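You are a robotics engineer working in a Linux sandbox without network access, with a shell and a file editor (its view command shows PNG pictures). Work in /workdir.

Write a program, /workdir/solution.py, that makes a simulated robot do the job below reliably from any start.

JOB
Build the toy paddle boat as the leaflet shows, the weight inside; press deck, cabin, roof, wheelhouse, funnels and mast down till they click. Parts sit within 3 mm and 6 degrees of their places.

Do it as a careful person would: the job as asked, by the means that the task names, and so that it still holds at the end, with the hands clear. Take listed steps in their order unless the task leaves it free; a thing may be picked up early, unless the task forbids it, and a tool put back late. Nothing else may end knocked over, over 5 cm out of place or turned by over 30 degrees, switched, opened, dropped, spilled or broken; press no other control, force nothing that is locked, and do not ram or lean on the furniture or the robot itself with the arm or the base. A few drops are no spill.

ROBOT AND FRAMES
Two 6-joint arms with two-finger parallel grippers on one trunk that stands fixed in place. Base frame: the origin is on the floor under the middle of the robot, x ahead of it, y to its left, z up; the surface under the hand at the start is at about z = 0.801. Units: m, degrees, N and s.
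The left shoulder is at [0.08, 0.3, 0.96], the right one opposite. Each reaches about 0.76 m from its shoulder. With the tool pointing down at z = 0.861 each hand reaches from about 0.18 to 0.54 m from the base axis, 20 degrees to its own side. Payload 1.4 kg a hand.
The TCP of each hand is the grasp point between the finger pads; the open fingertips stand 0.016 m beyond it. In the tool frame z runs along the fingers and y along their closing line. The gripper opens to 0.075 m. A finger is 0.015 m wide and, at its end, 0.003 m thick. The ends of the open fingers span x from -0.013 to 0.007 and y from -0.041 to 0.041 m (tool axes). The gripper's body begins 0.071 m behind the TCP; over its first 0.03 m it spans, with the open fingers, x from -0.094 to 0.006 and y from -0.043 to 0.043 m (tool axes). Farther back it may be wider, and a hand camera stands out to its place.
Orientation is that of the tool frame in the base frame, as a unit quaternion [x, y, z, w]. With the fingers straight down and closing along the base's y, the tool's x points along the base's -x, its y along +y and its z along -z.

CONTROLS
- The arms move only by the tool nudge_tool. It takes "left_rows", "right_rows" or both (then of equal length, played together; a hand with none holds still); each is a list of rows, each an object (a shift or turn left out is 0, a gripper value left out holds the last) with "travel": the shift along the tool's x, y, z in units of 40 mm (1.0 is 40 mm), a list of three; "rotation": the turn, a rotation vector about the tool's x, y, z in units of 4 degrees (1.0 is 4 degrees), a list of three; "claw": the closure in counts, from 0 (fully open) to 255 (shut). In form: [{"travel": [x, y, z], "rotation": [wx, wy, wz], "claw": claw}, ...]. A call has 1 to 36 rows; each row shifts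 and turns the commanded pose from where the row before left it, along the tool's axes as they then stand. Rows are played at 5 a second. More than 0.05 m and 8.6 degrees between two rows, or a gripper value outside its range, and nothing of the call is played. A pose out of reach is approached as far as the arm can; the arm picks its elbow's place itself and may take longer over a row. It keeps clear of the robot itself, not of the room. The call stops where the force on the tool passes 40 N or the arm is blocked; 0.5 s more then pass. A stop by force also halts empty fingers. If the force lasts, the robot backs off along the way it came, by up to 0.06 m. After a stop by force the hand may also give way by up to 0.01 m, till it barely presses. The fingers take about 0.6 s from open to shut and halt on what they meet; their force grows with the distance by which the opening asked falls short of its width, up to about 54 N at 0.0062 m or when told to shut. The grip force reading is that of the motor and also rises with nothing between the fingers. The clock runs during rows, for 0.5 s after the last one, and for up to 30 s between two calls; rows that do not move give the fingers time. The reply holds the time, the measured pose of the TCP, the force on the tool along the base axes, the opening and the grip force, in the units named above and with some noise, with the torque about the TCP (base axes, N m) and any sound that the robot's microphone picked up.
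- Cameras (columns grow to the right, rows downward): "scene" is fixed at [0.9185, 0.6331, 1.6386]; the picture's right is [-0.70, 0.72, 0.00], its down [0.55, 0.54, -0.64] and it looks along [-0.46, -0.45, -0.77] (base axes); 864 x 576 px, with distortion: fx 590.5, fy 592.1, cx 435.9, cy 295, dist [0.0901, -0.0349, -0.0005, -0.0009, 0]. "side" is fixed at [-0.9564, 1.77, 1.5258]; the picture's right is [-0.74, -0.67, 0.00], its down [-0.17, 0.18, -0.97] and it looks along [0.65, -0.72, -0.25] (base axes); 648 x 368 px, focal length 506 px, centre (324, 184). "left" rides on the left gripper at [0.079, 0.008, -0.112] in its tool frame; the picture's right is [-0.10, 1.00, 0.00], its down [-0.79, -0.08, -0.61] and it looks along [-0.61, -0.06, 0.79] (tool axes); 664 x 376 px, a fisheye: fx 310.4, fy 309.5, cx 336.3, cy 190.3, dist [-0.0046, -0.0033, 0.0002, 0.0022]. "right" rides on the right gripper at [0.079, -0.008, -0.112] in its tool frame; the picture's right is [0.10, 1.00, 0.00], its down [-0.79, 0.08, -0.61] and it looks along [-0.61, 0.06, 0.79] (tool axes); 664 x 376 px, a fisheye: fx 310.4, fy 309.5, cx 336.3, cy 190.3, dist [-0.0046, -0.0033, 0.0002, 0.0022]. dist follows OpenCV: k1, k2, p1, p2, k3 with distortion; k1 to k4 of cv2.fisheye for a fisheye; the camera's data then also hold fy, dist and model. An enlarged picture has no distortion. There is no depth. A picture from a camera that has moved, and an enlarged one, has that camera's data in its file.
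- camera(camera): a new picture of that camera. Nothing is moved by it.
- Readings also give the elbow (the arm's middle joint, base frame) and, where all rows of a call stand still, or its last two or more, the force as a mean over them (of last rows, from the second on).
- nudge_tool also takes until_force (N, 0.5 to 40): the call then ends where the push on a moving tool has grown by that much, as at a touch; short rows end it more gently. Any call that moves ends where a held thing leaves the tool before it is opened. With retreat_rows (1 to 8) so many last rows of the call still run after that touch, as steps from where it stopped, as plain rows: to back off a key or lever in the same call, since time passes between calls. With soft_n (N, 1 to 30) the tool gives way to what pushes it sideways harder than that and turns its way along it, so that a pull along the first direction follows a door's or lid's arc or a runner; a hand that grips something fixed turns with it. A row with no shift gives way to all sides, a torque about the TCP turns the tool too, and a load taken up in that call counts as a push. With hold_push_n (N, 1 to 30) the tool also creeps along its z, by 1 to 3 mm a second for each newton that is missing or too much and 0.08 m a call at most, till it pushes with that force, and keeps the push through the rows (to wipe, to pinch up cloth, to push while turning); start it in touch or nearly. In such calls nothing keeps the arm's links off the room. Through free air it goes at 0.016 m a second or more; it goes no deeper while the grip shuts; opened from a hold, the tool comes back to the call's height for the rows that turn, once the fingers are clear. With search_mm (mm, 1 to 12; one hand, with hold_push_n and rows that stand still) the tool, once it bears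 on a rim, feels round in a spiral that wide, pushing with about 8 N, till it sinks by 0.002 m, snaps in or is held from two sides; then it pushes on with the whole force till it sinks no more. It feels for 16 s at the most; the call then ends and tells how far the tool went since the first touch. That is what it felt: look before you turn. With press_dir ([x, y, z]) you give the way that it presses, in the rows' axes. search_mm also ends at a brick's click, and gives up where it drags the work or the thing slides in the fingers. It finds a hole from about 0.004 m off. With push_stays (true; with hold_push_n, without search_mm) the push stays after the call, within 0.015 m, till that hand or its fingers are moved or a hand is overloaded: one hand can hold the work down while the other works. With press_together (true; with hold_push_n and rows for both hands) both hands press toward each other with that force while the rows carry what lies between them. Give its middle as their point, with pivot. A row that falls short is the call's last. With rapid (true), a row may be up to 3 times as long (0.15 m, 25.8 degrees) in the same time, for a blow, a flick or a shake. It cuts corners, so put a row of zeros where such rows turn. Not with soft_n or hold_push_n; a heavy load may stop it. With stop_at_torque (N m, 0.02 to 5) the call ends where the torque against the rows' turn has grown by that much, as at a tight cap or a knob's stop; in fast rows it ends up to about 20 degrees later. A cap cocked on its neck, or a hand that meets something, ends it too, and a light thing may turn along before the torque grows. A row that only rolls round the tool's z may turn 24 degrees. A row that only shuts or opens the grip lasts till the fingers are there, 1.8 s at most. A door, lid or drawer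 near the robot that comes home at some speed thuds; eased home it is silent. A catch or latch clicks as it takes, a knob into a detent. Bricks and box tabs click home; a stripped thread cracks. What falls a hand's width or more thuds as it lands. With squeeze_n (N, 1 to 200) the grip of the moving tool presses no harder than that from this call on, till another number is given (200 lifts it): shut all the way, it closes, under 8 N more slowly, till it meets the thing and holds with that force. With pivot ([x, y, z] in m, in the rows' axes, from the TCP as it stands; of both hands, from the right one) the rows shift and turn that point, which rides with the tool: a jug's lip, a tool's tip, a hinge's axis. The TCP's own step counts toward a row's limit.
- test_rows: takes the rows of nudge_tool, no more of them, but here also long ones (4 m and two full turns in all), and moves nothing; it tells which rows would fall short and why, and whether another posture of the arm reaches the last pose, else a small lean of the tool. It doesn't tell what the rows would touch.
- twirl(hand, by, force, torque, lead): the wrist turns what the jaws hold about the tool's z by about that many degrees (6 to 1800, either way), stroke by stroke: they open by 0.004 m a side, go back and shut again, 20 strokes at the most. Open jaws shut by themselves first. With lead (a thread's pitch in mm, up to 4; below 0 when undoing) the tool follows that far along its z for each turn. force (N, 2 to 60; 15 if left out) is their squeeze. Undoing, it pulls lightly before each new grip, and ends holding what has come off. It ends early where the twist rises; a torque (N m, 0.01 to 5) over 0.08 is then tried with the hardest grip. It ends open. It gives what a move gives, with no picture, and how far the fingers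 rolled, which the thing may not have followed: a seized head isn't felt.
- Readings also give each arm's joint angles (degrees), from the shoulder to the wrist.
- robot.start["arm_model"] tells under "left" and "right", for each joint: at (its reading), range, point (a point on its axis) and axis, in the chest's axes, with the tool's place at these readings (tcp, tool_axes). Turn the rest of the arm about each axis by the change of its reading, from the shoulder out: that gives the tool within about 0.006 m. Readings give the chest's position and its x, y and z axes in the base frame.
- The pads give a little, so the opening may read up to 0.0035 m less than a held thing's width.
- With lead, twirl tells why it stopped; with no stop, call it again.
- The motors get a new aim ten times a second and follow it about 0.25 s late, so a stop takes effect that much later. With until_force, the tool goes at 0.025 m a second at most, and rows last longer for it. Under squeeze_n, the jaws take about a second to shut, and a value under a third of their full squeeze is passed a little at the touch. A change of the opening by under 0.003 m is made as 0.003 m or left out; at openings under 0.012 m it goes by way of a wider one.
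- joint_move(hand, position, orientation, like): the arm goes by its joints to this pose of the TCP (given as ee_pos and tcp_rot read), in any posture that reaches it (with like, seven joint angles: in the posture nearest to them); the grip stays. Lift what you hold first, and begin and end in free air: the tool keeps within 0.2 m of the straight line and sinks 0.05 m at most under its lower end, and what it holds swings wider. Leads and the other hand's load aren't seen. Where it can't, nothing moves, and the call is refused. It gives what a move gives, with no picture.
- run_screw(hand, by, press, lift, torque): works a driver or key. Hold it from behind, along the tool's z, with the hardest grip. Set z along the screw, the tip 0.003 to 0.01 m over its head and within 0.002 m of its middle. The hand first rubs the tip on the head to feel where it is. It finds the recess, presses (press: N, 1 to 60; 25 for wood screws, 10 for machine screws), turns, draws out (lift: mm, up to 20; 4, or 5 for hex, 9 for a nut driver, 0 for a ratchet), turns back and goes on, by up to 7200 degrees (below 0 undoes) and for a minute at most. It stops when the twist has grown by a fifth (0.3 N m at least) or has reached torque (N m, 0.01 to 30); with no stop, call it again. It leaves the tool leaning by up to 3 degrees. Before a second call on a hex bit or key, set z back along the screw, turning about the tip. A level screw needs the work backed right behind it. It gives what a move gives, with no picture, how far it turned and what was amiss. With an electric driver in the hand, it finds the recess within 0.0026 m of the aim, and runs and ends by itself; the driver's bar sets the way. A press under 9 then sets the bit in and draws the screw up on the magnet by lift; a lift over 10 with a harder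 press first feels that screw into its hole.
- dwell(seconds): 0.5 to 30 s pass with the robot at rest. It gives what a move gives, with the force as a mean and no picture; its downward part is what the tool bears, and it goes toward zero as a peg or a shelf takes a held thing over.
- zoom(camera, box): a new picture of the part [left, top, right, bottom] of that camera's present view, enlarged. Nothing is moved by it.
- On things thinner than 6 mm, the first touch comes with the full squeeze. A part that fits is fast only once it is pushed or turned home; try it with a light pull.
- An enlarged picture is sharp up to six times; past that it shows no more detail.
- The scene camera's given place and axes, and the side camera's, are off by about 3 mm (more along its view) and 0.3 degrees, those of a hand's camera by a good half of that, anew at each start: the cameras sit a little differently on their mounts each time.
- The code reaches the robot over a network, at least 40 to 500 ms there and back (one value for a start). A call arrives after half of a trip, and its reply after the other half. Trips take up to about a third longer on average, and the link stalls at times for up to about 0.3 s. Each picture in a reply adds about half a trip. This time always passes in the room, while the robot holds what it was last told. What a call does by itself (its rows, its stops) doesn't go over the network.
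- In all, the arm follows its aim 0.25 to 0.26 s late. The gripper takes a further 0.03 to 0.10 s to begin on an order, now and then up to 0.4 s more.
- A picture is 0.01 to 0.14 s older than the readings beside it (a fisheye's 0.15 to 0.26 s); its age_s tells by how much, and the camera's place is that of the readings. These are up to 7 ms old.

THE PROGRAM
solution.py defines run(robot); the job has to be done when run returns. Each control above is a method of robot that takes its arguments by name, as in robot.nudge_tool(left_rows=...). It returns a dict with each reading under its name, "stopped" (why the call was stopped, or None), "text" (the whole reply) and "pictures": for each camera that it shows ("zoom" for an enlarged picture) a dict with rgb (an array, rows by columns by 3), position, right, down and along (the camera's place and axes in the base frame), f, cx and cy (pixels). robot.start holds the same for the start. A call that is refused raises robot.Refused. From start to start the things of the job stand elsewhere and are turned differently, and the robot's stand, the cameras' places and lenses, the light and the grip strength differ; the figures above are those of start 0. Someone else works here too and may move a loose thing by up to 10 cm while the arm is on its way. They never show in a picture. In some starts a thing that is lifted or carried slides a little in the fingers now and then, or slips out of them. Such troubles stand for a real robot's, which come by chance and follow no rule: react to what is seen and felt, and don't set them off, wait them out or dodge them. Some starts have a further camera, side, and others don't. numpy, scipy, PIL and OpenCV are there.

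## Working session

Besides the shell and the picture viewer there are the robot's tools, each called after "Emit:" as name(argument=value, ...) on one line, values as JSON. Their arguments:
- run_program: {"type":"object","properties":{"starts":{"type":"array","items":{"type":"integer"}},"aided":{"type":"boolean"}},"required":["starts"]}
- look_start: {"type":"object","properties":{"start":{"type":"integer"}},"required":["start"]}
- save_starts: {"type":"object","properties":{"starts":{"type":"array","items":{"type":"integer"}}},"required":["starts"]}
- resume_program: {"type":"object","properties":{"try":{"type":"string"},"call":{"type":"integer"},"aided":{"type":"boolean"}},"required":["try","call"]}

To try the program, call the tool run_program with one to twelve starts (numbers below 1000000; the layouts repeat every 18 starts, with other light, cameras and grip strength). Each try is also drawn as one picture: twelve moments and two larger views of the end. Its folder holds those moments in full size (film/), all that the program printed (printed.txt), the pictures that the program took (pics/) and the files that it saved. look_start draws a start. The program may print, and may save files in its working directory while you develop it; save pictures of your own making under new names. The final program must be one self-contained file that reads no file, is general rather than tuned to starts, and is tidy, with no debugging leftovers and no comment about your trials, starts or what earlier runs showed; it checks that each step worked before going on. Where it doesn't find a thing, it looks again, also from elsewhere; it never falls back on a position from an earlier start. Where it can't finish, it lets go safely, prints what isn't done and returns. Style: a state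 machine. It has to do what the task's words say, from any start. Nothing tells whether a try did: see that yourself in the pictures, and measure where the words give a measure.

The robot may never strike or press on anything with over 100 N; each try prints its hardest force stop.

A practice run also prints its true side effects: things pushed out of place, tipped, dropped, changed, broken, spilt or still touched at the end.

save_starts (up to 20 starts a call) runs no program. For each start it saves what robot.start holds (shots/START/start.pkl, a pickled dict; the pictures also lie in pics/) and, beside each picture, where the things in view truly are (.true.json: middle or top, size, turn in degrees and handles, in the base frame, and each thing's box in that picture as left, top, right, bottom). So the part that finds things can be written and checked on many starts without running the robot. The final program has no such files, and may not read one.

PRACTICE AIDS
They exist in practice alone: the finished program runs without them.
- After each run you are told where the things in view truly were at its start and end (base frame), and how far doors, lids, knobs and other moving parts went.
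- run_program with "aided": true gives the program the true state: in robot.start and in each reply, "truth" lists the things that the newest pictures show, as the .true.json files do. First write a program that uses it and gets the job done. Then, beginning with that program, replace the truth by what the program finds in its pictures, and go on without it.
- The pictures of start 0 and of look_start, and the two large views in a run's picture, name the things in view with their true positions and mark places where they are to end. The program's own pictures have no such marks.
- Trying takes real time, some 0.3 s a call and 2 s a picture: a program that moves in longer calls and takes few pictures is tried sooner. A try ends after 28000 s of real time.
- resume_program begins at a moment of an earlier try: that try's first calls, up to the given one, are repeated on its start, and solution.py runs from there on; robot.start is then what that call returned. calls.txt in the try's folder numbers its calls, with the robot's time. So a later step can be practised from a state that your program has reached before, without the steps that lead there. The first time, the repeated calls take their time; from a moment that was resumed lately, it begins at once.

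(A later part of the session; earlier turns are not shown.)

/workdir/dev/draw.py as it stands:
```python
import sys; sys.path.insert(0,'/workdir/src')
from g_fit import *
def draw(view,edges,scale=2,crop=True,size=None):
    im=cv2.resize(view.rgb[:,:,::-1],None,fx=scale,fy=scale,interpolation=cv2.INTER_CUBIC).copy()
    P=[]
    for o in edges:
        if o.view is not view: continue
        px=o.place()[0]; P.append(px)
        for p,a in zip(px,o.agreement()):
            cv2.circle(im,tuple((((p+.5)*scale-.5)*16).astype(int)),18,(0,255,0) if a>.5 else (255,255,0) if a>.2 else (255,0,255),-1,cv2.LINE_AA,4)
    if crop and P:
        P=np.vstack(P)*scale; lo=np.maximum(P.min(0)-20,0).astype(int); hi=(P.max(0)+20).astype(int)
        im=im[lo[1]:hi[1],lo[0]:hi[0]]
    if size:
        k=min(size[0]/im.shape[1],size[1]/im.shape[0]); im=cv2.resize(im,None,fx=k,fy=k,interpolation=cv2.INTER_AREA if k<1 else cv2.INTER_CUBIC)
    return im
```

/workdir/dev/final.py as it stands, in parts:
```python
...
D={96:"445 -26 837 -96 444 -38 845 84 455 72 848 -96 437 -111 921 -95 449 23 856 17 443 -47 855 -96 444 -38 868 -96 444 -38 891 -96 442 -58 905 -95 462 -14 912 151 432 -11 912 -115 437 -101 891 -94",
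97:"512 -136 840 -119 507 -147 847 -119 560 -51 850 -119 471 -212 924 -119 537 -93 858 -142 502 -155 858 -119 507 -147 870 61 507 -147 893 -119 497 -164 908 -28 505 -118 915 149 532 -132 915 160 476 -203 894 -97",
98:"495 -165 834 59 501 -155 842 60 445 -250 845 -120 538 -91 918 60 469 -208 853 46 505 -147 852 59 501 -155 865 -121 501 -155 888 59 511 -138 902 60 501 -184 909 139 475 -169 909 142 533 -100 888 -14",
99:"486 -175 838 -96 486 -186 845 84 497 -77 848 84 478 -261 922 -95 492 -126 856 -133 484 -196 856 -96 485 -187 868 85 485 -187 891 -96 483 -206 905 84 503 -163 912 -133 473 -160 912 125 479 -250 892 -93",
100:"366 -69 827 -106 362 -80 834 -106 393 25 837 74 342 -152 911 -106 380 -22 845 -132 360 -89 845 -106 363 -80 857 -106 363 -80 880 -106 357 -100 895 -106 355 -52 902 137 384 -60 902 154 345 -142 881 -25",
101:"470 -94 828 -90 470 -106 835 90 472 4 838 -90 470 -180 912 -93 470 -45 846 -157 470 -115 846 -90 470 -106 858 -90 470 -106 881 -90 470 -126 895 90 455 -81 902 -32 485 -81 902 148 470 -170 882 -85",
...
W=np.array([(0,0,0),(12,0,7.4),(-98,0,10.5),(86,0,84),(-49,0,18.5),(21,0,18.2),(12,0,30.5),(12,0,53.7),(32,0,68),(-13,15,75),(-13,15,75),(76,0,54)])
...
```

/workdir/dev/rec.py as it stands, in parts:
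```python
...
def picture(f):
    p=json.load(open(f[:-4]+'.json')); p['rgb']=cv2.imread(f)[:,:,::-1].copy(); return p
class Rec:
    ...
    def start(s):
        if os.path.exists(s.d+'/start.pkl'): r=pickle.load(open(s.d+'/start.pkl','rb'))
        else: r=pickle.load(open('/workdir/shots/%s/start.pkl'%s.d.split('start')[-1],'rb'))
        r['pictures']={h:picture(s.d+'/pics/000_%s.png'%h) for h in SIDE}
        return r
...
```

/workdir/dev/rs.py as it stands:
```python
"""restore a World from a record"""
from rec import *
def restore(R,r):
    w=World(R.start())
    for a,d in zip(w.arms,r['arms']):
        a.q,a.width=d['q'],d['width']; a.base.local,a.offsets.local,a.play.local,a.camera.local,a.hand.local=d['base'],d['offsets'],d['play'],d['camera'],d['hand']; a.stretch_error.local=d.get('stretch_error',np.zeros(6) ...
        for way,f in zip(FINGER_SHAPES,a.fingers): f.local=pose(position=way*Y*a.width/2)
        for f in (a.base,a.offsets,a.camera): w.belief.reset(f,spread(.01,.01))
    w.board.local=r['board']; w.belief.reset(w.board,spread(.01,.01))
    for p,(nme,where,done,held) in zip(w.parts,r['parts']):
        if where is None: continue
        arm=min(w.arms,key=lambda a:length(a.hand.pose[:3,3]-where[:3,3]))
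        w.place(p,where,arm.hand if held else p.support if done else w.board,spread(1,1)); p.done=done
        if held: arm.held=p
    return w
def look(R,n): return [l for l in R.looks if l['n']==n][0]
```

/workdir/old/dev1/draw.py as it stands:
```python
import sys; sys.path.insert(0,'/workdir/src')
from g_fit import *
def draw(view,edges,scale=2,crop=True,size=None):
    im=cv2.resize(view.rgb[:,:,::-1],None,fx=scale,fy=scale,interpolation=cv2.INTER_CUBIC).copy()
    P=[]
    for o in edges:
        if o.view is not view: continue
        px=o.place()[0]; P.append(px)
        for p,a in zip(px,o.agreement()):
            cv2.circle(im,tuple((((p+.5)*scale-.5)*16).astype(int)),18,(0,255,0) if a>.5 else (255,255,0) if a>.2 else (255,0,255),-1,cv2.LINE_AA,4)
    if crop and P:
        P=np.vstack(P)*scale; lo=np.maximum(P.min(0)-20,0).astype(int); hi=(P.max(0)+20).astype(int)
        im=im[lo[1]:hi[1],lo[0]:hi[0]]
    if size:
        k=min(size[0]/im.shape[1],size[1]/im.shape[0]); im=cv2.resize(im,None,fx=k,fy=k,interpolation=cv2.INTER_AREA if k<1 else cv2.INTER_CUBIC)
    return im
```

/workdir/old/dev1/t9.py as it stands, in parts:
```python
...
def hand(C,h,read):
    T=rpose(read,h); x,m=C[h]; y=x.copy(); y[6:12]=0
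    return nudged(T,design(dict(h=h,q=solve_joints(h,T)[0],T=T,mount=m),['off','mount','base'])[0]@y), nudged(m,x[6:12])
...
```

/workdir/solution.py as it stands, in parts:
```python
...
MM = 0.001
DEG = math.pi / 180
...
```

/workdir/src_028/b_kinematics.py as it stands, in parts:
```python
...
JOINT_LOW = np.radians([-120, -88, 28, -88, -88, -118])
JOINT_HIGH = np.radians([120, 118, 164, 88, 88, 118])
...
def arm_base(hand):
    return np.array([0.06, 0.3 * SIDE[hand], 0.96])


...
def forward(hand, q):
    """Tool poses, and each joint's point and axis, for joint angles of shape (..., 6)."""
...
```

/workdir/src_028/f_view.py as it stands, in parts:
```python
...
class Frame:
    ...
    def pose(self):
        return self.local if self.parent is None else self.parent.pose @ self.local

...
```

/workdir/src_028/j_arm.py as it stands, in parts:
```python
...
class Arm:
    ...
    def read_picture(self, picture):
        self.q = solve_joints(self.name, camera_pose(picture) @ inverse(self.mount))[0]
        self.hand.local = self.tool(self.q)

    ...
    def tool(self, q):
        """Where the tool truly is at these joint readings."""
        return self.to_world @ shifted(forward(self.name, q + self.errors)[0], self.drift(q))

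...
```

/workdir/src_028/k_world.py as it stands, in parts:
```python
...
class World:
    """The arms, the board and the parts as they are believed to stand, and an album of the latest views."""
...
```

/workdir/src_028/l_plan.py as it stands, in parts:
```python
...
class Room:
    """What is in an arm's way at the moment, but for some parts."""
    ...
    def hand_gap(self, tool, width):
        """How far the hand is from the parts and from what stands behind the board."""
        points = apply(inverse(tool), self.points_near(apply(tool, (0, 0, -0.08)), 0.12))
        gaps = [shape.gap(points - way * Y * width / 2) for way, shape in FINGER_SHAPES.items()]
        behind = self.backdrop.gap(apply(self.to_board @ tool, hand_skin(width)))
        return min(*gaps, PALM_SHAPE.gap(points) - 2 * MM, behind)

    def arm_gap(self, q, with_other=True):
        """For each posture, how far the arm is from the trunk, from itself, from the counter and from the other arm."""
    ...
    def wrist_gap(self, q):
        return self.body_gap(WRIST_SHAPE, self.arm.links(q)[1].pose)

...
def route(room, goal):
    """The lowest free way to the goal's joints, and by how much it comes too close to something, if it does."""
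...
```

View /workdir/runs/029_start105/film.png

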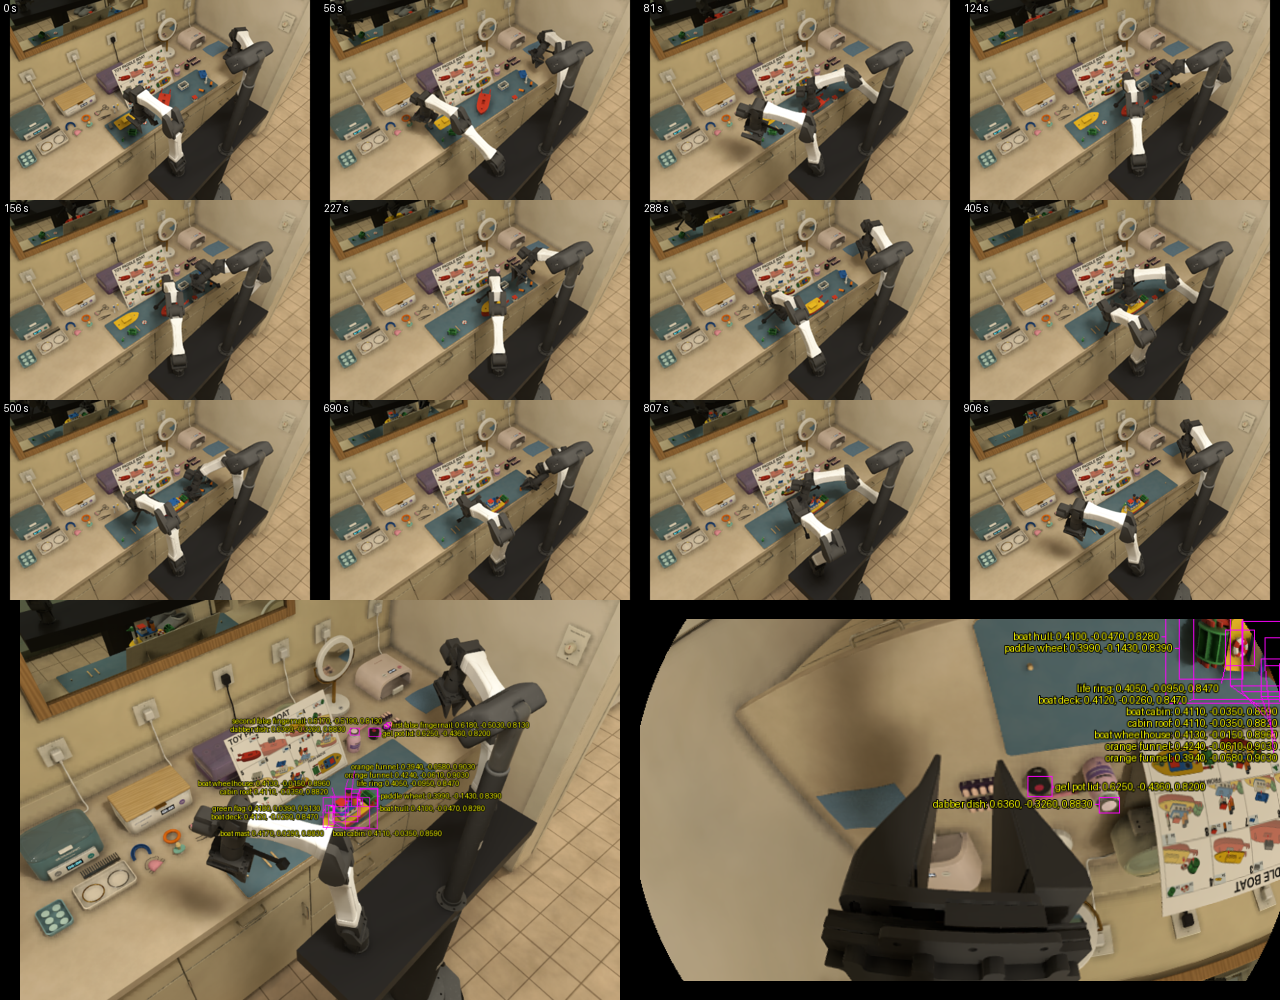

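```bash
cd /workdir; cat >> dev/final.py <<'E'
print('wheel offset over all boat poses that agree with the rounded figures of the rigid parts')
rng=np.random.default_rng(0)
for s,t in D.items():
    A=np.array(t.split(),float).reshape(12,4); n=400000
    c=A[0,0]+rng.uniform(-.5,.5,n)+1j*(A[0,1]+rng.uniform(-.5,.5,n)); u=np.exp(1j*np.radians(A[0,3]+rng.uniform(-.5,.5,n))); ok=np.ones(n,bool)
    for k in (5,6,7,8,11):
        d=c+W[k,0]*u-(A[k,0]+1j*A[k,1]); ok&=(abs(d.real)<.65)&(abs(d.imag)<.65)
    w=(A[2,0]+rng.uniform(-.5,.5,n)+1j*(A[2,1]+rng.uniform(-.5,.5,n))-c)/u+98
    e=abs(w[ok]); print(s,ok.sum(),'median %.1f, 99%% %.1f, max %.1f'%(np.median(e),np.percentile(e,99),e.max()))
E
python dev/final.py | tail -13; grep -n "^SEATED\|SEATED =" solution.py; grep -n "def is_near_seat" -A5 solution.py; cmp solution.py runs/029_start96/solution.py && echo same
```

```text
wheel offset over all boat poses that agree with the rounded figures of the rigid parts
96 146027 median 0.8, 99% 1.8, max 2.3
97 50119 median 0.9, 99% 1.8, max 2.2
98 35600 median 0.7, 99% 1.6, max 2.0
99 35104 median 1.1, 99% 2.1, max 2.5
100 145547 median 0.7, 99% 1.6, max 2.1
101 320786 median 2.0, 99% 3.4, max 3.9
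102 66011 median 1.7, 99% 2.8, max 3.1
103 225745 median 1.2, 99% 2.1, max 2.7
104 177679 median 0.6, 99% 1.8, max 2.3
105 235743 median 2.8, 99% 4.3, max 4.9
106 47700 median 0.9, 99% 1.7, max 2.1
107 57092 median 0.8, 99% 1.8, max 2.3
1039:SEATED = spread(2.2, 4)
1102:    def is_near_seat(self, tolerance):
1103-        return self.kind.distance(self.pose, self.home, tolerance) < 1
1104-
1105-
1106-def joined_kind(parts):
1107-    """The first part with the others on it, as one thing. It can be held by what has clicked on near its middle."""
same
```

Emit:
run_program(starts=[108,109,110,111,112,113])

```text
start 108: the program ran to its end; ended at 749 s after 509 calls; force stops 0; side effects: none; picture: runs/030_start108/film.png
truly, at the start (base frame, m): boat hull middle [0.585, 0.085, 0.844], turned -88.0 degrees; metal weight middle [0.526, 0.256, 0.828], turned 23.0 degrees; paddle wheel middle [0.46, 0.157, 0.839], turned 20.0 degrees; green flag middle [0.414, 0.38, 0.825], turned -102.0 degrees; life ring middle [0.421, 0.017, 0.822], turned -149.0 degrees; boat deck middle [0.527, 0.455, 0.826], turned -60.0 degrees; boat cabin middle [0.509, -0.131, 0.834], turned 155.0 degrees; cabin roof middle [0.607, -0.282, 0.831], turned -87.0 degrees; boat wheelhouse middle [0.453, -0.046, 0.832], turned -53.0 degrees; orange funnel middle [0.547, -0.195, 0.826], turned 138.0 degrees; orange funnel middle [0.458, -0.365, 0.826], turned 21.0 degrees; boat mast middle [0.505, -0.347, 0.857], turned -87.0 degrees; spare toothbrush head middle [0.676, 0.303, 0.847], turned -87.0 degrees; spare toothbrush head middle [0.674, 0.333, 0.847], turned -87.0 degrees; tweezers middle [0.68, 0.409, 0.812], turned -7.0 degrees; boat work board middle [0.525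, 0.024, 0.817], turned -87.0 degrees
truly, at the end (base frame, m): boat hull middle [0.507, 0.077, 0.844], turned -176.0 degrees; metal weight middle [0.495, 0.077, 0.852], turned 3.0 degrees; paddle wheel middle [0.605, 0.084, 0.855], turned 4.0 degrees; green flag middle [0.421, 0.073, 0.928], turned -177.0 degrees; life ring middle [0.556, 0.081, 0.863], turned 176.0 degrees; boat deck middle [0.486, 0.076, 0.862], turned -177.0 degrees; boat cabin middle [0.495, 0.077, 0.875], turned -177.0 degrees; cabin roof middle [0.495, 0.077, 0.898], turned -177.0 degrees; boat wheelhouse middle [0.475, 0.076, 0.912], turned -87.0 degrees; orange funnel middle [0.52, 0.093, 0.919], turned -95.0 degrees; orange funnel middle [0.521, 0.063, 0.919], turned -178.0 degrees; boat mast middle [0.432, 0.073, 0.898], turned 2.0 degrees; pacifier middle [0.674, 0.518, 0.832], turned -87.0 degrees; spare toothbrush head middle [0.674, 0.333, 0.847], turned -87.0 degrees; tweezers middle [0.68, 0.409, 0.812], turned -7.0 degrees; spare toothbrush head middle [0.676, 0.303, 0.847], turned -87.0 degrees
truly, parts that move: dabber dish slides from 0 (shut) to 4 (open) mm: -0 at the start, -0 to -0 on the way, -0 at the end; nail care drawer slides from 0 (shut) to 425 (open) mm: 0 at the start, 0 to 0 on the way, 0 at the end; makeup drawer slides from 0 (shut) to 425 (open) mm: 0 at the start, 0 to 0 on the way, 0 at the end
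The boat is built.

start 109: the program ran to its end; ended at 768 s after 426 calls; force stops 0; side effects: none; picture: runs/030_start109/film.png
truly, at the start (base frame, m): boat hull middle [0.462, -0.049, 0.834], turned -96.0 degrees; metal weight middle [0.531, -0.082, 0.818], turned 88.0 degrees; paddle wheel middle [0.461, 0.172, 0.829], turned -128.0 degrees; green flag middle [0.618, 0.191, 0.807], turned 3.0 degrees; life ring middle [0.377, -0.124, 0.812], turned 31.0 degrees; boat deck middle [0.516, 0.384, 0.815], turned 126.0 degrees; boat cabin middle [0.498, -0.216, 0.824], turned 22.0 degrees; cabin roof middle [0.353, -0.485, 0.817], turned 177.0 degrees; boat wheelhouse middle [0.365, -0.32, 0.822], turned -117.0 degrees; orange funnel middle [0.431, -0.373, 0.816], turned 76.0 degrees; orange funnel middle [0.563, -0.381, 0.808], turned -14.0 degrees; boat mast middle [0.377, -0.414, 0.847], turned -96.0 degrees; dabber dish middle [0.601, -0.353, 0.889], slid to -0.0 (shut 0.0, open 0.004); polish remover dabber middle [0.601, -0.353, 0.84], turned -96.0 degrees; gel pot lid middle [0.589, -0.462, 0.826], turned -96.0 degrees; gel polish pot middle [0.589, -0.462, 0.81], turned -96.0 degrees
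truly, at the end (base frame, m): boat hull middle [0.457, -0.051, 0.834], turned -95.0 degrees; metal weight middle [0.456, -0.063, 0.842], turned 85.0 degrees; paddle wheel middle [0.463, 0.046, 0.845], turned -95.0 degrees; green flag middle [0.45, -0.138, 0.918], turned -93.0 degrees; life ring middle [0.46, -0.003, 0.853], turned -104.0 degrees; boat deck middle [0.455, -0.072, 0.852], turned -95.0 degrees; boat cabin middle [0.456, -0.063, 0.865], turned 85.0 degrees; cabin roof middle [0.456, -0.063, 0.888], turned -95.0 degrees; boat wheelhouse middle [0.454, -0.083, 0.902], turned 176.0 degrees; orange funnel middle [0.473, -0.04, 0.909], turned -80.0 degrees; orange funnel middle [0.443, -0.037, 0.909], turned 71.0 degrees; boat mast middle [0.45, -0.127, 0.888], turned -95.0 degrees; dabber dish middle [0.601, -0.353, 0.889], slid to -0.0 (shut 0.0, open 0.004); gel pot lid middle [0.589, -0.462, 0.826], turned -96.0 degrees; first false fingernail middle [0.582, -0.53, 0.818], turned -96.0 degrees; gel polish pot middle [0.589, -0.462, 0.81], turned -96.0 degrees
truly, parts that move: dabber dish slides from 0 (shut) to 4 (open) mm: -0 at the start, -0 to -0 on the way, -0 at the end; nail care drawer slides from 0 (shut) to 425 (open) mm: 0 at the start, 0 to 0 on the way, 0 at the end; wax warmer dial turns from 0 (shut) to 140 (open) degrees: 0 at the start, 0 to 0 on the way, 0 at the end; roller set switch turns from -11 (shut) to 11 (open) degrees: -11 at the start, -11 to -11 on the way, -11 at the end; makeup drawer slides from 0 (shut) to 425 (open) mm: 0 at the start, 0 to 0 on the way, 0 at the end
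The boat is built.

start 110: the program ran to its end; ended at 856 s after 427 calls; force stops 0; side effects: none; picture: runs/030_start110/film.png
truly, at the start (base frame, m): boat hull middle [0.305, -0.184, 0.839], turned 104.0 degrees; metal weight middle [0.309, 0.282, 0.823], turned -29.0 degrees; paddle wheel middle [0.257, -0.014, 0.834], turned 136.0 degrees; green flag middle [0.455, 0.166, 0.812], turned -104.0 degrees; life ring middle [0.395, -0.178, 0.817], turned -87.0 degrees; boat deck middle [0.385, 0.146, 0.821], turned -86.0 degrees; boat cabin middle [0.456, -0.541, 0.829], turned -120.0 degrees; cabin roof middle [0.381, -0.443, 0.826], turned -177.0 degrees; boat wheelhouse middle [0.363, -0.555, 0.827], turned 80.0 degrees; orange funnel middle [0.477, -0.365, 0.821], turned 123.0 degrees; orange funnel middle [0.382, -0.345, 0.821], turned -105.0 degrees; boat mast middle [0.333, -0.51, 0.852], turned -86.0 degrees; tweezers middle [0.504, 0.264, 0.807], turned -7.0 degrees; pacifier middle [0.498, 0.373, 0.827], turned -87.0 degrees; spare toothbrush head middle [0.499, 0.188, 0.842], turned -87.0 degrees; spare toothbrush head middle [0.501, 0.158, 0.842], turned -87.0 degrees
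truly, at the end (base frame, m): boat hull middle [0.302, -0.185, 0.839], turned 105.0 degrees; metal weight middle [0.299, -0.174, 0.847], turned -74.0 degrees; paddle wheel middle [0.328, -0.279, 0.85], turned -75.0 degrees; green flag middle [0.281, -0.102, 0.923], turned 104.0 degrees; life ring middle [0.315, -0.232, 0.858], turned 8.0 degrees; boat deck middle [0.297, -0.165, 0.857], turned 105.0 degrees; boat cabin middle [0.299, -0.174, 0.87], turned -75.0 degrees; cabin roof middle [0.299, -0.174, 0.893], turned 105.0 degrees; boat wheelhouse middle [0.294, -0.154, 0.907], turned -165.0 degrees; orange funnel middle [0.32, -0.194, 0.914], turned -133.0 degrees; orange funnel middle [0.291, -0.202, 0.914], turned -105.0 degrees; boat mast middle [0.283, -0.112, 0.893], turned 95.0 degrees; dabber dish middle [0.544, -0.395, 0.894], slid to -0.0 (shut 0.0, open 0.004); dental retainer middle [0.507, 0.466, 0.809], turned -67.0 degrees; polish remover dabber middle [0.544, -0.395, 0.845], turned -87.0 degrees; pacifier middle [0.498, 0.373, 0.827], turned -87.0 degrees
truly, parts that move: dabber dish slides from 0 (shut) to 4 (open) mm: -0 at the start, -0 to -0 on the way, -0 at the end; makeup drawer slides from 0 (shut) to 425 (open) mm: 0 at the start, 0 to 0 on the way, 0 at the end; nail care drawer slides from 0 (shut) to 425 (open) mm: 0 at the start, 0 to 0 on the way, 0 at the end
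The boat is built.

start 111: the program ran to its end; ended at 788 s after 475 calls; force stops 0; side effects: none; picture: runs/030_start111/film.png
truly, at the start (base frame, m): boat hull middle [0.411, -0.018, 0.837], turned -88.0 degrees; metal weight middle [0.321, 0.042, 0.821], turned -179.0 degrees; paddle wheel middle [0.35, 0.266, 0.832], turned -88.0 degrees; green flag middle [0.405, 0.14, 0.818], turned -126.0 degrees; life ring middle [0.302, 0.11, 0.815], turned -32.0 degrees; boat deck middle [0.45, 0.263, 0.819], turned -88.0 degrees; boat cabin middle [0.478, -0.203, 0.827], turned -88.0 degrees; cabin roof middle [0.506, -0.436, 0.824], turned 113.0 degrees; boat wheelhouse middle [0.409, -0.257, 0.825], turned 4.0 degrees; orange funnel middle [0.38, -0.434, 0.819], turned 85.0 degrees; orange funnel middle [0.497, -0.128, 0.819], turned -80.0 degrees; boat mast middle [0.38, -0.391, 0.85], turned -88.0 degrees; spare toothbrush head middle [0.561, 0.286, 0.84], turned -88.0 degrees; spare toothbrush head middle [0.562, 0.256, 0.84], turned -88.0 degrees; tweezers middle [0.568, 0.362, 0.805], turned -8.0 degrees; dabber dish middle [0.593, -0.298, 0.892], slid to -0.0 (shut 0.0, open 0.004)
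truly, at the end (base frame, m): boat hull middle [0.407, -0.016, 0.837], turned -88.0 degrees; metal weight middle [0.407, -0.028, 0.845], turned -87.0 degrees; paddle wheel middle [0.403, 0.081, 0.848], turned -88.0 degrees; green flag middle [0.41, -0.102, 0.922], turned -87.0 degrees; life ring middle [0.405, 0.033, 0.856], turned 54.0 degrees; boat deck middle [0.408, -0.037, 0.856], turned -88.0 degrees; boat cabin middle [0.407, -0.028, 0.868], turned -88.0 degrees; cabin roof middle [0.407, -0.028, 0.891], turned -88.0 degrees; boat wheelhouse middle [0.408, -0.048, 0.905], turned -87.0 degrees; orange funnel middle [0.391, -0.004, 0.912], turned 166.0 degrees; orange funnel middle [0.421, -0.003, 0.912], turned 179.0 degrees; boat mast middle [0.41, -0.092, 0.892], turned -85.0 degrees; pacifier middle [0.564, 0.471, 0.825], turned -88.0 degrees; dabber dish middle [0.593, -0.298, 0.892], slid to -0.0 (shut 0.0, open 0.004); gel pot lid middle [0.597, -0.408, 0.829], turned -88.0 degrees; dental retainer middle [0.574, 0.563, 0.807], turned -68.0 degrees
truly, parts that move: dabber dish slides from 0 (shut) to 4 (open) mm: -0 at the start, -0 to -0 on the way, -0 at the end; roller set switch turns from -11 (shut) to 11 (open) degrees: -11 at the start, -11 to -11 on the way, -11 at the end
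The boat is built.

start 112: the program ran to its end; ended at 706 s after 402 calls; force stops 0; side effects: none; picture: runs/030_start112/film.png
truly, at the start (base frame, m): boat hull middle [0.415, -0.04, 0.83], turned -88.0 degrees; metal weight middle [0.356, 0.322, 0.814], turned -172.0 degrees; paddle wheel middle [0.347, 0.182, 0.825], turned -83.0 degrees; green flag middle [0.304, 0.119, 0.811], turned -169.0 degrees; life ring middle [0.506, -0.082, 0.808], turned 93.0 degrees; boat deck middle [0.447, 0.187, 0.812], turned -83.0 degrees; boat cabin middle [0.486, -0.279, 0.82], turned 172.0 degrees; cabin roof middle [0.513, -0.434, 0.817], turned -140.0 degrees; boat wheelhouse middle [0.319, -0.058, 0.818], turned 75.0 degrees; orange funnel middle [0.388, -0.446, 0.812], turned 37.0 degrees; orange funnel middle [0.436, -0.504, 0.812], turned 11.0 degrees; boat mast middle [0.432, -0.471, 0.843], turned -83.0 degrees; spare toothbrush head middle [0.555, 0.219, 0.833], turned -83.0 degrees; pacifier middle [0.542, 0.404, 0.818], turned -83.0 degrees; spare toothbrush head middle [0.558, 0.189, 0.833], turned -83.0 degrees; tweezers middle [0.556, 0.295, 0.798], turned -3.0 degrees
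truly, at the end (base frame, m): boat hull middle [0.412, -0.039, 0.83], turned -88.0 degrees; metal weight middle [0.413, -0.051, 0.838], turned 92.0 degrees; paddle wheel middle [0.411, 0.059, 0.841], turned -88.0 degrees; green flag middle [0.415, -0.125, 0.914], turned -88.0 degrees; life ring middle [0.411, 0.01, 0.849], turned 115.0 degrees; boat deck middle [0.413, -0.06, 0.848], turned -88.0 degrees; boat cabin middle [0.413, -0.051, 0.861], turned -88.0 degrees; cabin roof middle [0.413, -0.051, 0.884], turned -88.0 degrees; boat wheelhouse middle [0.413, -0.071, 0.898], turned 92.0 degrees; orange funnel middle [0.427, -0.025, 0.905], turned 166.0 degrees; orange funnel middle [0.397, -0.026, 0.905], turned 144.0 degrees; boat mast middle [0.414, -0.115, 0.884], turned -79.0 degrees; pacifier middle [0.542, 0.404, 0.818], turned -83.0 degrees; dental retainer middle [0.545, 0.496, 0.8], turned -63.0 degrees; dabber dish middle [0.636, -0.361, 0.885], slid to -0.0 (shut 0.0, open 0.004); bangle middle [0.548, 0.606, 0.801], turned -83.0 degrees
truly, parts that move: dabber dish slides from 0 (shut) to 4 (open) mm: -0 at the start, -0 to -0 on the way, -0 at the end; makeup drawer slides from 0 (shut) to 425 (open) mm: 0 at the start, 0 to 0 on the way, 0 at the end; nail care drawer slides from 0 (shut) to 425 (open) mm: 0 at the start, 0 to 0 on the way, 0 at the end; wax warmer dial turns from 0 (shut) to 140 (open) degrees: 0 at the start, 0 to 0 on the way, 0 at the end
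The boat is built.

start 113: the program ran to its end; ended at 864 s after 511 calls; force stops 0; side effects: none; picture: runs/030_start113/film.png
truly, at the start (base frame, m): boat hull middle [0.347, -0.153, 0.839], turned -57.0 degrees; metal weight middle [0.321, 0.093, 0.823], turned 52.0 degrees; paddle wheel middle [0.327, 0.156, 0.834], turned -93.0 degrees; green flag middle [0.385, 0.278, 0.82], turned 51.0 degrees; life ring middle [0.396, 0.008, 0.817], turned -173.0 degrees; boat deck middle [0.426, 0.144, 0.821], turned -93.0 degrees; boat cabin middle [0.394, -0.352, 0.829], turned -48.0 degrees; cabin roof middle [0.362, -0.539, 0.826], turned -102.0 degrees; boat wheelhouse middle [0.31, 0.003, 0.827], turned -115.0 degrees; orange funnel middle [0.251, -0.435, 0.821], turned -70.0 degrees; orange funnel middle [0.263, -0.517, 0.821], turned 4.0 degrees; boat mast middle [0.298, -0.502, 0.852], turned -93.0 degrees; pacifier middle [0.558, 0.341, 0.827], turned -93.0 degrees; polish remover dabber middle [0.518, -0.428, 0.845], turned -93.0 degrees; tweezers middle [0.552, 0.232, 0.807], turned -13.0 degrees; boat work board middle [0.357, -0.134, 0.812], turned -93.0 degrees
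truly, at the end (base frame, m): boat hull middle [0.408, -0.303, 0.856], turned -87.0 degrees; metal weight middle [0.398, -0.315, 0.853], turned 93.0 degrees; paddle wheel middle [0.269, -0.339, 0.834], turned -24.0 degrees; green flag middle [0.385, 0.278, 0.82], turned 51.0 degrees; life ring middle [0.301, -0.366, 0.817], turned 84.0 degrees; boat deck middle [0.391, -0.324, 0.852], turned -87.0 degrees; boat cabin middle [0.378, -0.316, 0.849], turned 93.0 degrees; cabin roof middle [0.356, -0.317, 0.845], turned -87.0 degrees; boat wheelhouse middle [0.343, -0.338, 0.842], turned -87.0 degrees; orange funnel middle [0.331, -0.293, 0.855], turned 90.0 degrees; orange funnel middle [0.337, -0.293, 0.826], turned 80.0 degrees; boat mast middle [0.38, 0.025, 0.852], turned 82.0 degrees; dabber dish middle [0.518, -0.428, 0.894], slid to -0.0 (shut 0.0, open 0.004); polish remover dabber middle [0.518, -0.428, 0.845], turned -93.0 degrees; gel pot lid middle [0.512, -0.538, 0.831], turned -93.0 degrees; gel polish pot middle [0.512, -0.538, 0.815], turned -93.0 degrees
truly, parts that move: nail care drawer slides from 0 (shut) to 425 (open) mm: 0 at the start, 0 to 0 on the way, 0 at the end; dabber dish slides from 0 (shut) to 4 (open) mm: -0 at the start, -0 to -0 on the way, -0 at the end
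Setback: the boat is not where it was
Not done: the mast is not on its seat; the flag is not on its seat.
```

```bash
cd /workdir/runs/030_start113; ls pics/*_zoom.png | wc -l; python - <<'E'
import cv2,numpy as np,glob
F=sorted(glob.glob('pics/*_zoom.png'),key=lambda f:int(f.split('/')[-1].split('_')[0]))
Z=[l.split() for l in open('calls.txt') if 'zoom' in l]
print(len(F),len(Z))
ims=[]
for k in range(96,min(len(F),144)):
    i=cv2.resize(cv2.imread(F[k]),(190,190),interpolation=cv2.INTER_AREA); cv2.putText(i,'%d c%s %ss'%(k+1,Z[k][0],Z[k][1][:3]),(2,14),0,.45,(255,255,255),1); ims.append(i)
while len(ims)%8: ims.append(0*ims[0])
cv2.imwrite('/workdir/v/a.png',np.vstack([np.hstack(ims[k:k+8]) for k in range(0,len(ims),8)]))
E
```

```text
169
169 169
```

View /workdir/v/a.png

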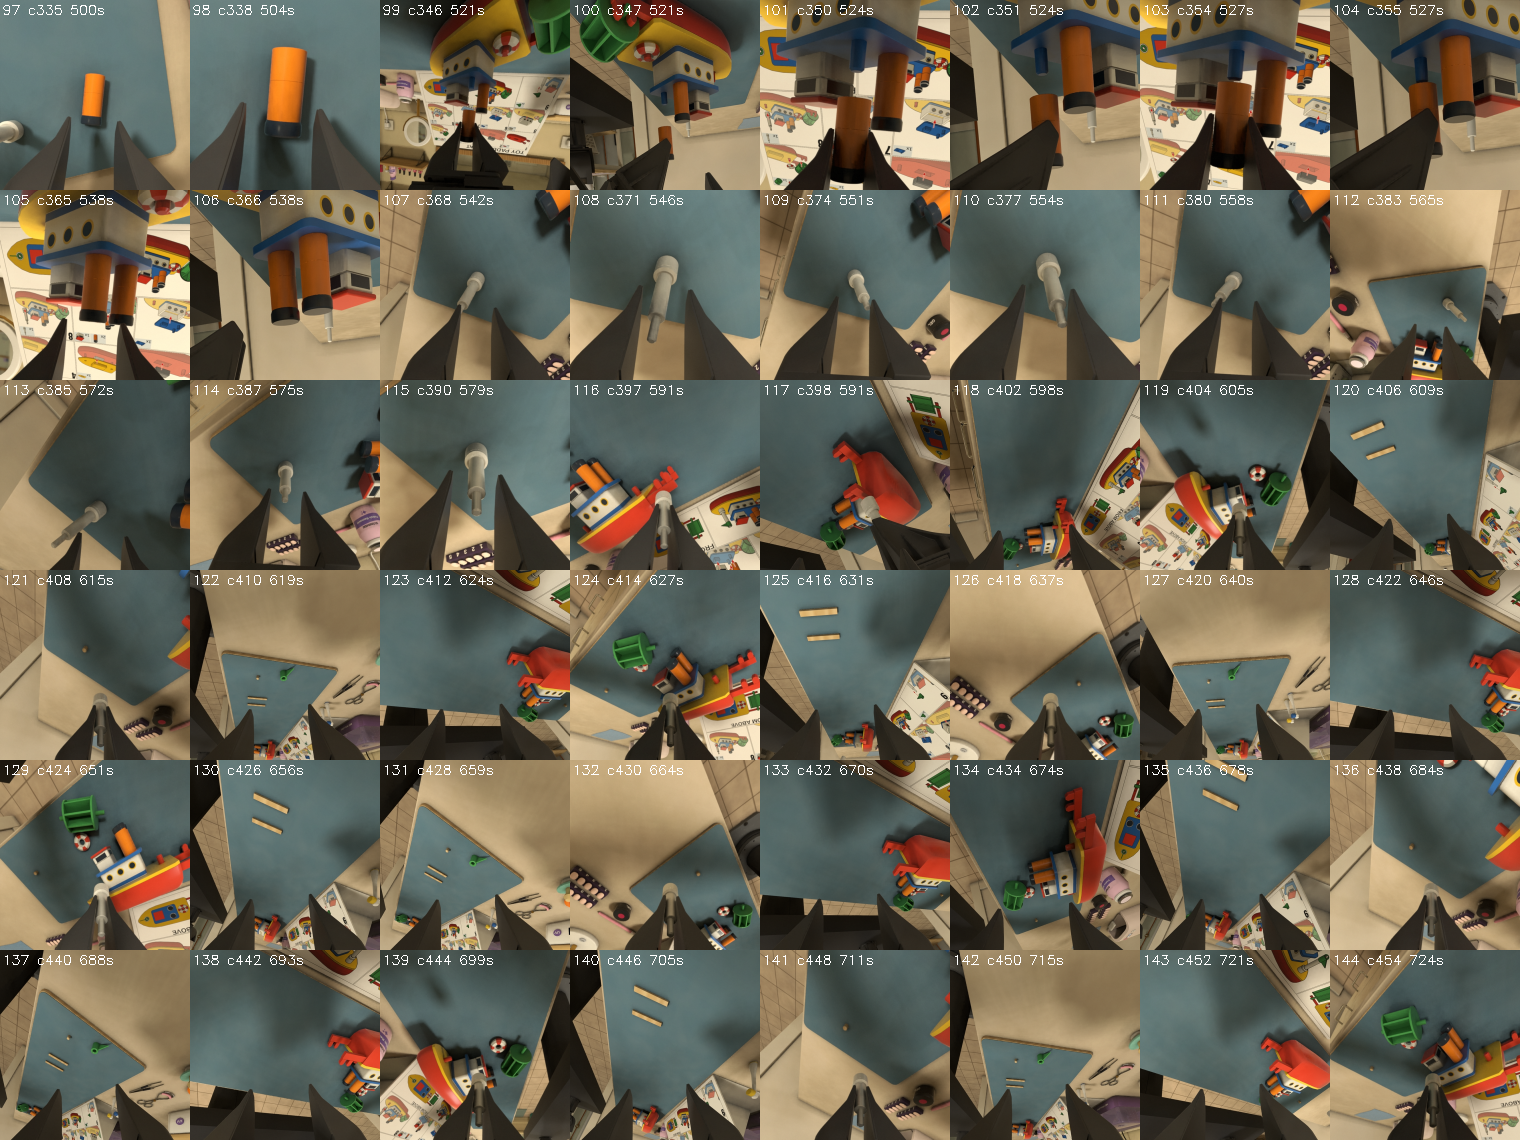

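```bash
cd /workdir/runs/030_start113; ls film; sed -n 358,372p calls.txt | tr '\n' ';'; cd /workdir/dev; cat > /tmp/t.py <<'E'
import sys; sys.path.insert(0,'/workdir/dev')
from rec import *
d='/workdir/runs/030_start113/'
F=sorted(glob.glob(d+'pics/*_zoom.png'),key=lambda f:int(f.split('/')[-1].split('_')[0]))
R=Rec(28,95); w=World(R.start())
for k,a in ((103,1),(105,1),(106,0),(107,1),(108,1)):
    p=picture(F[k-1]); arm=w.arms[a]; arm.read_picture(p); print(k,arm.name,arm.q/DEG,arm.hand.pose[:3,3]*1000,'z',arm.hand.pose[:3,2],'y',arm.hand.pose[:3,1])
ims=[cv2.resize(cv2.imread(F[k-1]),(400,400),interpolation=cv2.INTER_AREA) for k in (105,106,107,112,114,116)]
cv2.imwrite('/workdir/v/a.png',np.vstack([np.hstack(ims[:3]),np.hstack(ims[3:])]))
E
timeout 100 python /tmp/t.py
```

```text
00_0s.png
01_49s.png
02_76s.png
03_114s.png
04_148s.png
05_208s.png
06_260s.png
07_366s.png
08_452s.png
09_625s.png
10_738s.png
11_864s.png
358 530.6 s test_rows;359 531.9 s nudge_tool;360 532.0 s test_rows;361 533.4 s nudge_tool;362 535.1 s nudge_tool;363 536.1 s nudge_tool;364 538.0 s nudge_tool;365 538.1 s zoom;366 538.2 s zoom;367 542.8 s nudge_tool;368 542.8 s zoom;369 545.3 s nudge_tool;370 546.9 s nudge_tool;371 546.9 s zoom;372 548.8 s nudge_tool;103 right [ 51.07 -11.31 137.11  24.71 -52.47 -52.74] [ 321.26 -152.63  934.39] z [ 0.81 -0.27 -0.53] y [ 0.3   0.95 -0.03]
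105 right [ 59.62 -11.58 132.76  41.67 -55.92 -66.83] [ 285.9  -142.3   946.28] z [ 0.8  -0.28 -0.54] y [ 0.3   0.95 -0.04]
106 left [-24.07  17.51  86.54  60.29 -60.98 -73.27] [ 366.12   26.28 1022.71] z [-0.24 -0.85 -0.47] y [ 0.96 -0.28  0.02]
107 right [-43.94  18.9   98.76  62.97  -0.13 -30.14] [ 298.06 -499.24  909.25] z [-0.01  0.01 -1.  ] y [ 0.96  0.27 -0.01]
108 right [-49.88  14.76 112.    48.77   9.01 -24.63] [ 285.78 -499.34  878.98] z [ 0.17  0.04 -0.98] y [0.95 0.27 0.17]
```

View /workdir/v/a.png

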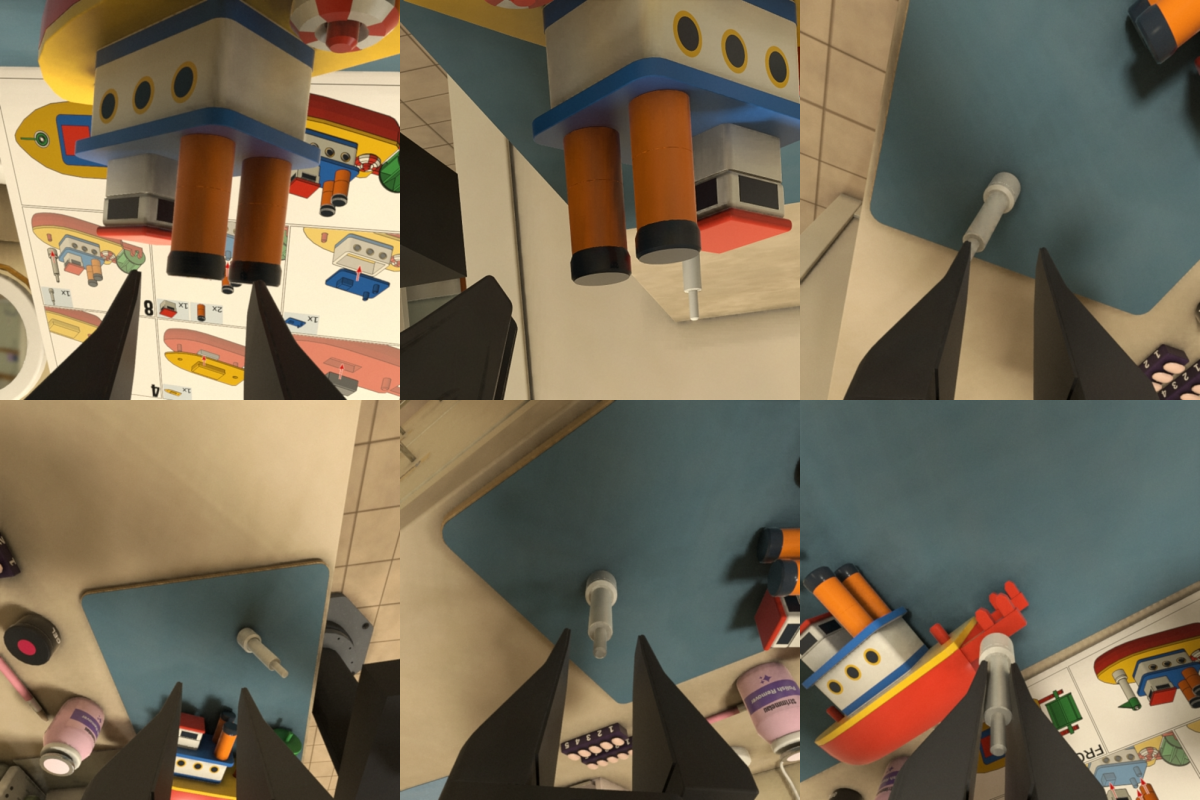

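```bash
cd /workdir; ls runs/030_start113/pics | grep -v zoom | wc -l; dev/lg 28 95 | grep "CHECKED funnel\|PLAN mast\|PLAN funnel" | cut -c1-110; grep -h "shortfall [1-9]" runs/02[5-8]_*/out.txt | wc -l;  grep -h "shortfall" runs/02[5-8]_*/out.txt | wc -l; grep "shortfall [2-9]" runs/02[5-8]_*/out.txt | cut -c6-110; grep -c "short by" runs/02[5-8]_*/out.txt | grep -v ":0" | tr '\n' ' '; cat > /tmp/t.py <<'E'
import sys; sys.path.insert(0,'/workdir/dev')
from rs import *
R=Rec(28,95); n=int([l for l in open(R.d+'/out.txt') if 'PLAN mast' in l][0].split()[2][1:])
w=restore(R,look(R,n)); L,arm=w.arms; print(arm.errors/DEG, arm.base.local[:3,3], w.hull.centre, [p.centre for p in w.parts[-4:-2]])
L.q=np.radians([-24.07,17.51,86.54,60.29,-60.98,-73.27]); L.hand.local=L.tool(L.q)
T=forward('right',np.radians([59.62,-11.58,132.76,41.67,-55.92,-66.83]))[0]
arm.offsets.local=np.zeros(6); arm.play.local=np.zeros(6); arm.base.local=pose(position=arm_base('right')+(0,0,-.004)); arm.stretch_error.local=np.zeros(6)
arm.q=np.radians([59.62,-11.58,132.76,41.67,-55.92,-66.83]); arm.hand.local=arm.tool(arm.q); arm.width=.028
goal=np.radians([-43.94,18.9,98.76,62.97,-0.13,-30.14]); room=Room(w,arm)
way,sf=route(room,goal); print(sf, JOINT_LOW/DEG, JOINT_HIGH/DEG)
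for q in [arm.q,*way]:
    t=arm.tool(q); print((q/DEG).round().astype(int),(t[:3,3]/MM).round().astype(int),'arm %.0f wrist %.0f hand %.0f'%(room.arm_gap(q)/MM,room.wrist_gap(q)/MM,room.hand_gap(t,arm.width)/MM))
E
timeout 100 python /tmp/t.py
```

```text
8
 397 c256 p80 PLAN funnel right cost 14.2 width 18 to roof [15.8 74.8] [29.4 25.4]
 464 c291 p90 CHECKED funnel False 0.70 [ 0.1 0.1 1.3 -0.5 0 -0.1] ('true', [([ 177.6, -235.6, -19 , 27 , 88 ]
 464 c291 p90 PLAN funnel right cost 4.3 width 19 to roof [0.9 0.8] [34.6 34.6]
 497 c311 p93 CHECKED funnel True 0.57 [-0.2 0.5 -0.5 -0.2 -0.2 0.1] ('true', [([ 177.6, -235.6, -19 , 27 , 88
 497 c311 p93 PLAN funnel right cost 11.0 width 19 to board [45.4 45 ] [29.6 34.6]
 530 c323 p97 PLAN funnel right cost 10.9 width 19 to board [45.5 45 ] [29.6 34.6]
 568 c341 p101 PLAN funnel right cost 4.4 width 19 to roof [14.8 15.3] [34.6 34.6]
 613 c375 p111 CHECKED funnel True 0.57 [-0.1 0.2 0.1 -0.3 -0.1 0.5] ('true', [([-13.1, -14.1, 74 , 92 , 0 ]),
 613 c375 p111 PLAN mast right cost 4.3 width 12 to hull [0.8 0.8] [28.2 28.2]
10
1143
025_start55/out.txt: 630 c370 p116     travel right [ 49.8 23.4 92.6 35.2 -52.8 -57.6] shortfall 2.8
025_start59/out.txt: 529 c342 p100     travel right [ 7.7 -3.3 148.2 44.5 -29.6 104.3] shortfall 2.5
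026_start73/out.txt: 630 c336 p104     travel right [ 49.5 23.5 92.5 34.7 -52.9 -57.1] shortfall 2.8
027_start77/out.txt: 459 c291 p88     travel right [ -64.3 15.5 118.3 54.5 16.2 -110.6] shortfall 2.5
028_start84/out.txt: 477 c297 p93     travel right [ 64.5 44.3 87.2 67.2 -72.7 69. ] shortfall 2.9
runs/025_start59/out.txt:1 runs/025_start64/out.txt:1 runs/027_start78/out.txt:1 runs/028_start86/out.txt:1 runs/028_start95/out.txt:1 [ 0.29  0.56 -0.43 -0.87 -0.59 -0.77] [ 0.05 -0.3   0.96] [ 0.35 -0.15  0.84] [array([ 0.35, -0.14,  0.91]), array([ 0.33, -0.15,  0.91])]
0 [-120.  -88.   28.  -88.  -88. -118.] [120. 118. 164.  88.  88. 118.]
[ 60 -12 133  42 -56 -67] [ 286 -142  942] arm -18 wrist 25 hand 20
[ 60 -12 133  42 -56 -67] [ 286 -142  942] arm -18 wrist 25 hand 20
[ 55 -12 132  47 -53 -68] [ 287 -166  940] arm -13 wrist 25 hand 11
[ 49 -12 131  50 -49 -67] [ 288 -190  937] arm -6 wrist 25 hand 23
[ 43 -13 130  52 -46 -65] [ 288 -214  935] arm 2 wrist 25 hand 23
[ 35 -13 130  54 -42 -61] [ 289 -237  932] arm 11 wrist 25 hand 23
[ 28 -13 129  54 -38 -58] [ 290 -261  930] arm 22 wrist 25 hand 23
[ 20 -12 128  55 -34 -54] [ 291 -285  927] arm 33 wrist 25 hand 23
[ 11 -11 127  55 -30 -50] [ 292 -309  925] arm 45 wrist 25 hand 23
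[  3  -9 125  55 -26 -46] [ 292 -333  923] arm 57 wrist 25 hand 23
[ -5  -6 123  56 -22 -42] [ 293 -356  920] arm 68 wrist 25 hand 23
[-13  -3 120  56 -18 -39] [ 294 -380  918] arm 79 wrist 25 hand 23
[-20   1 117  57 -15 -36] [ 295 -404  915] arm 90 wrist 25 hand 23
[-27   5 113  58 -11 -34] [ 296 -428  913] arm 95 wrist 25 hand 23
[-33  10 108  60  -7 -32] [ 296 -452  910] arm 93 wrist 25 hand 23
[-39  14 104  61  -4 -31] [ 297 -475  908] arm 91 wrist 25 hand 16
[-44  19  99  63   0 -30] [ 298 -499  905] arm 88 wrist 25 hand 10
[-44  19  99  63   0 -30] [ 298 -499  905] arm 88 wrist 25 hand 10
```

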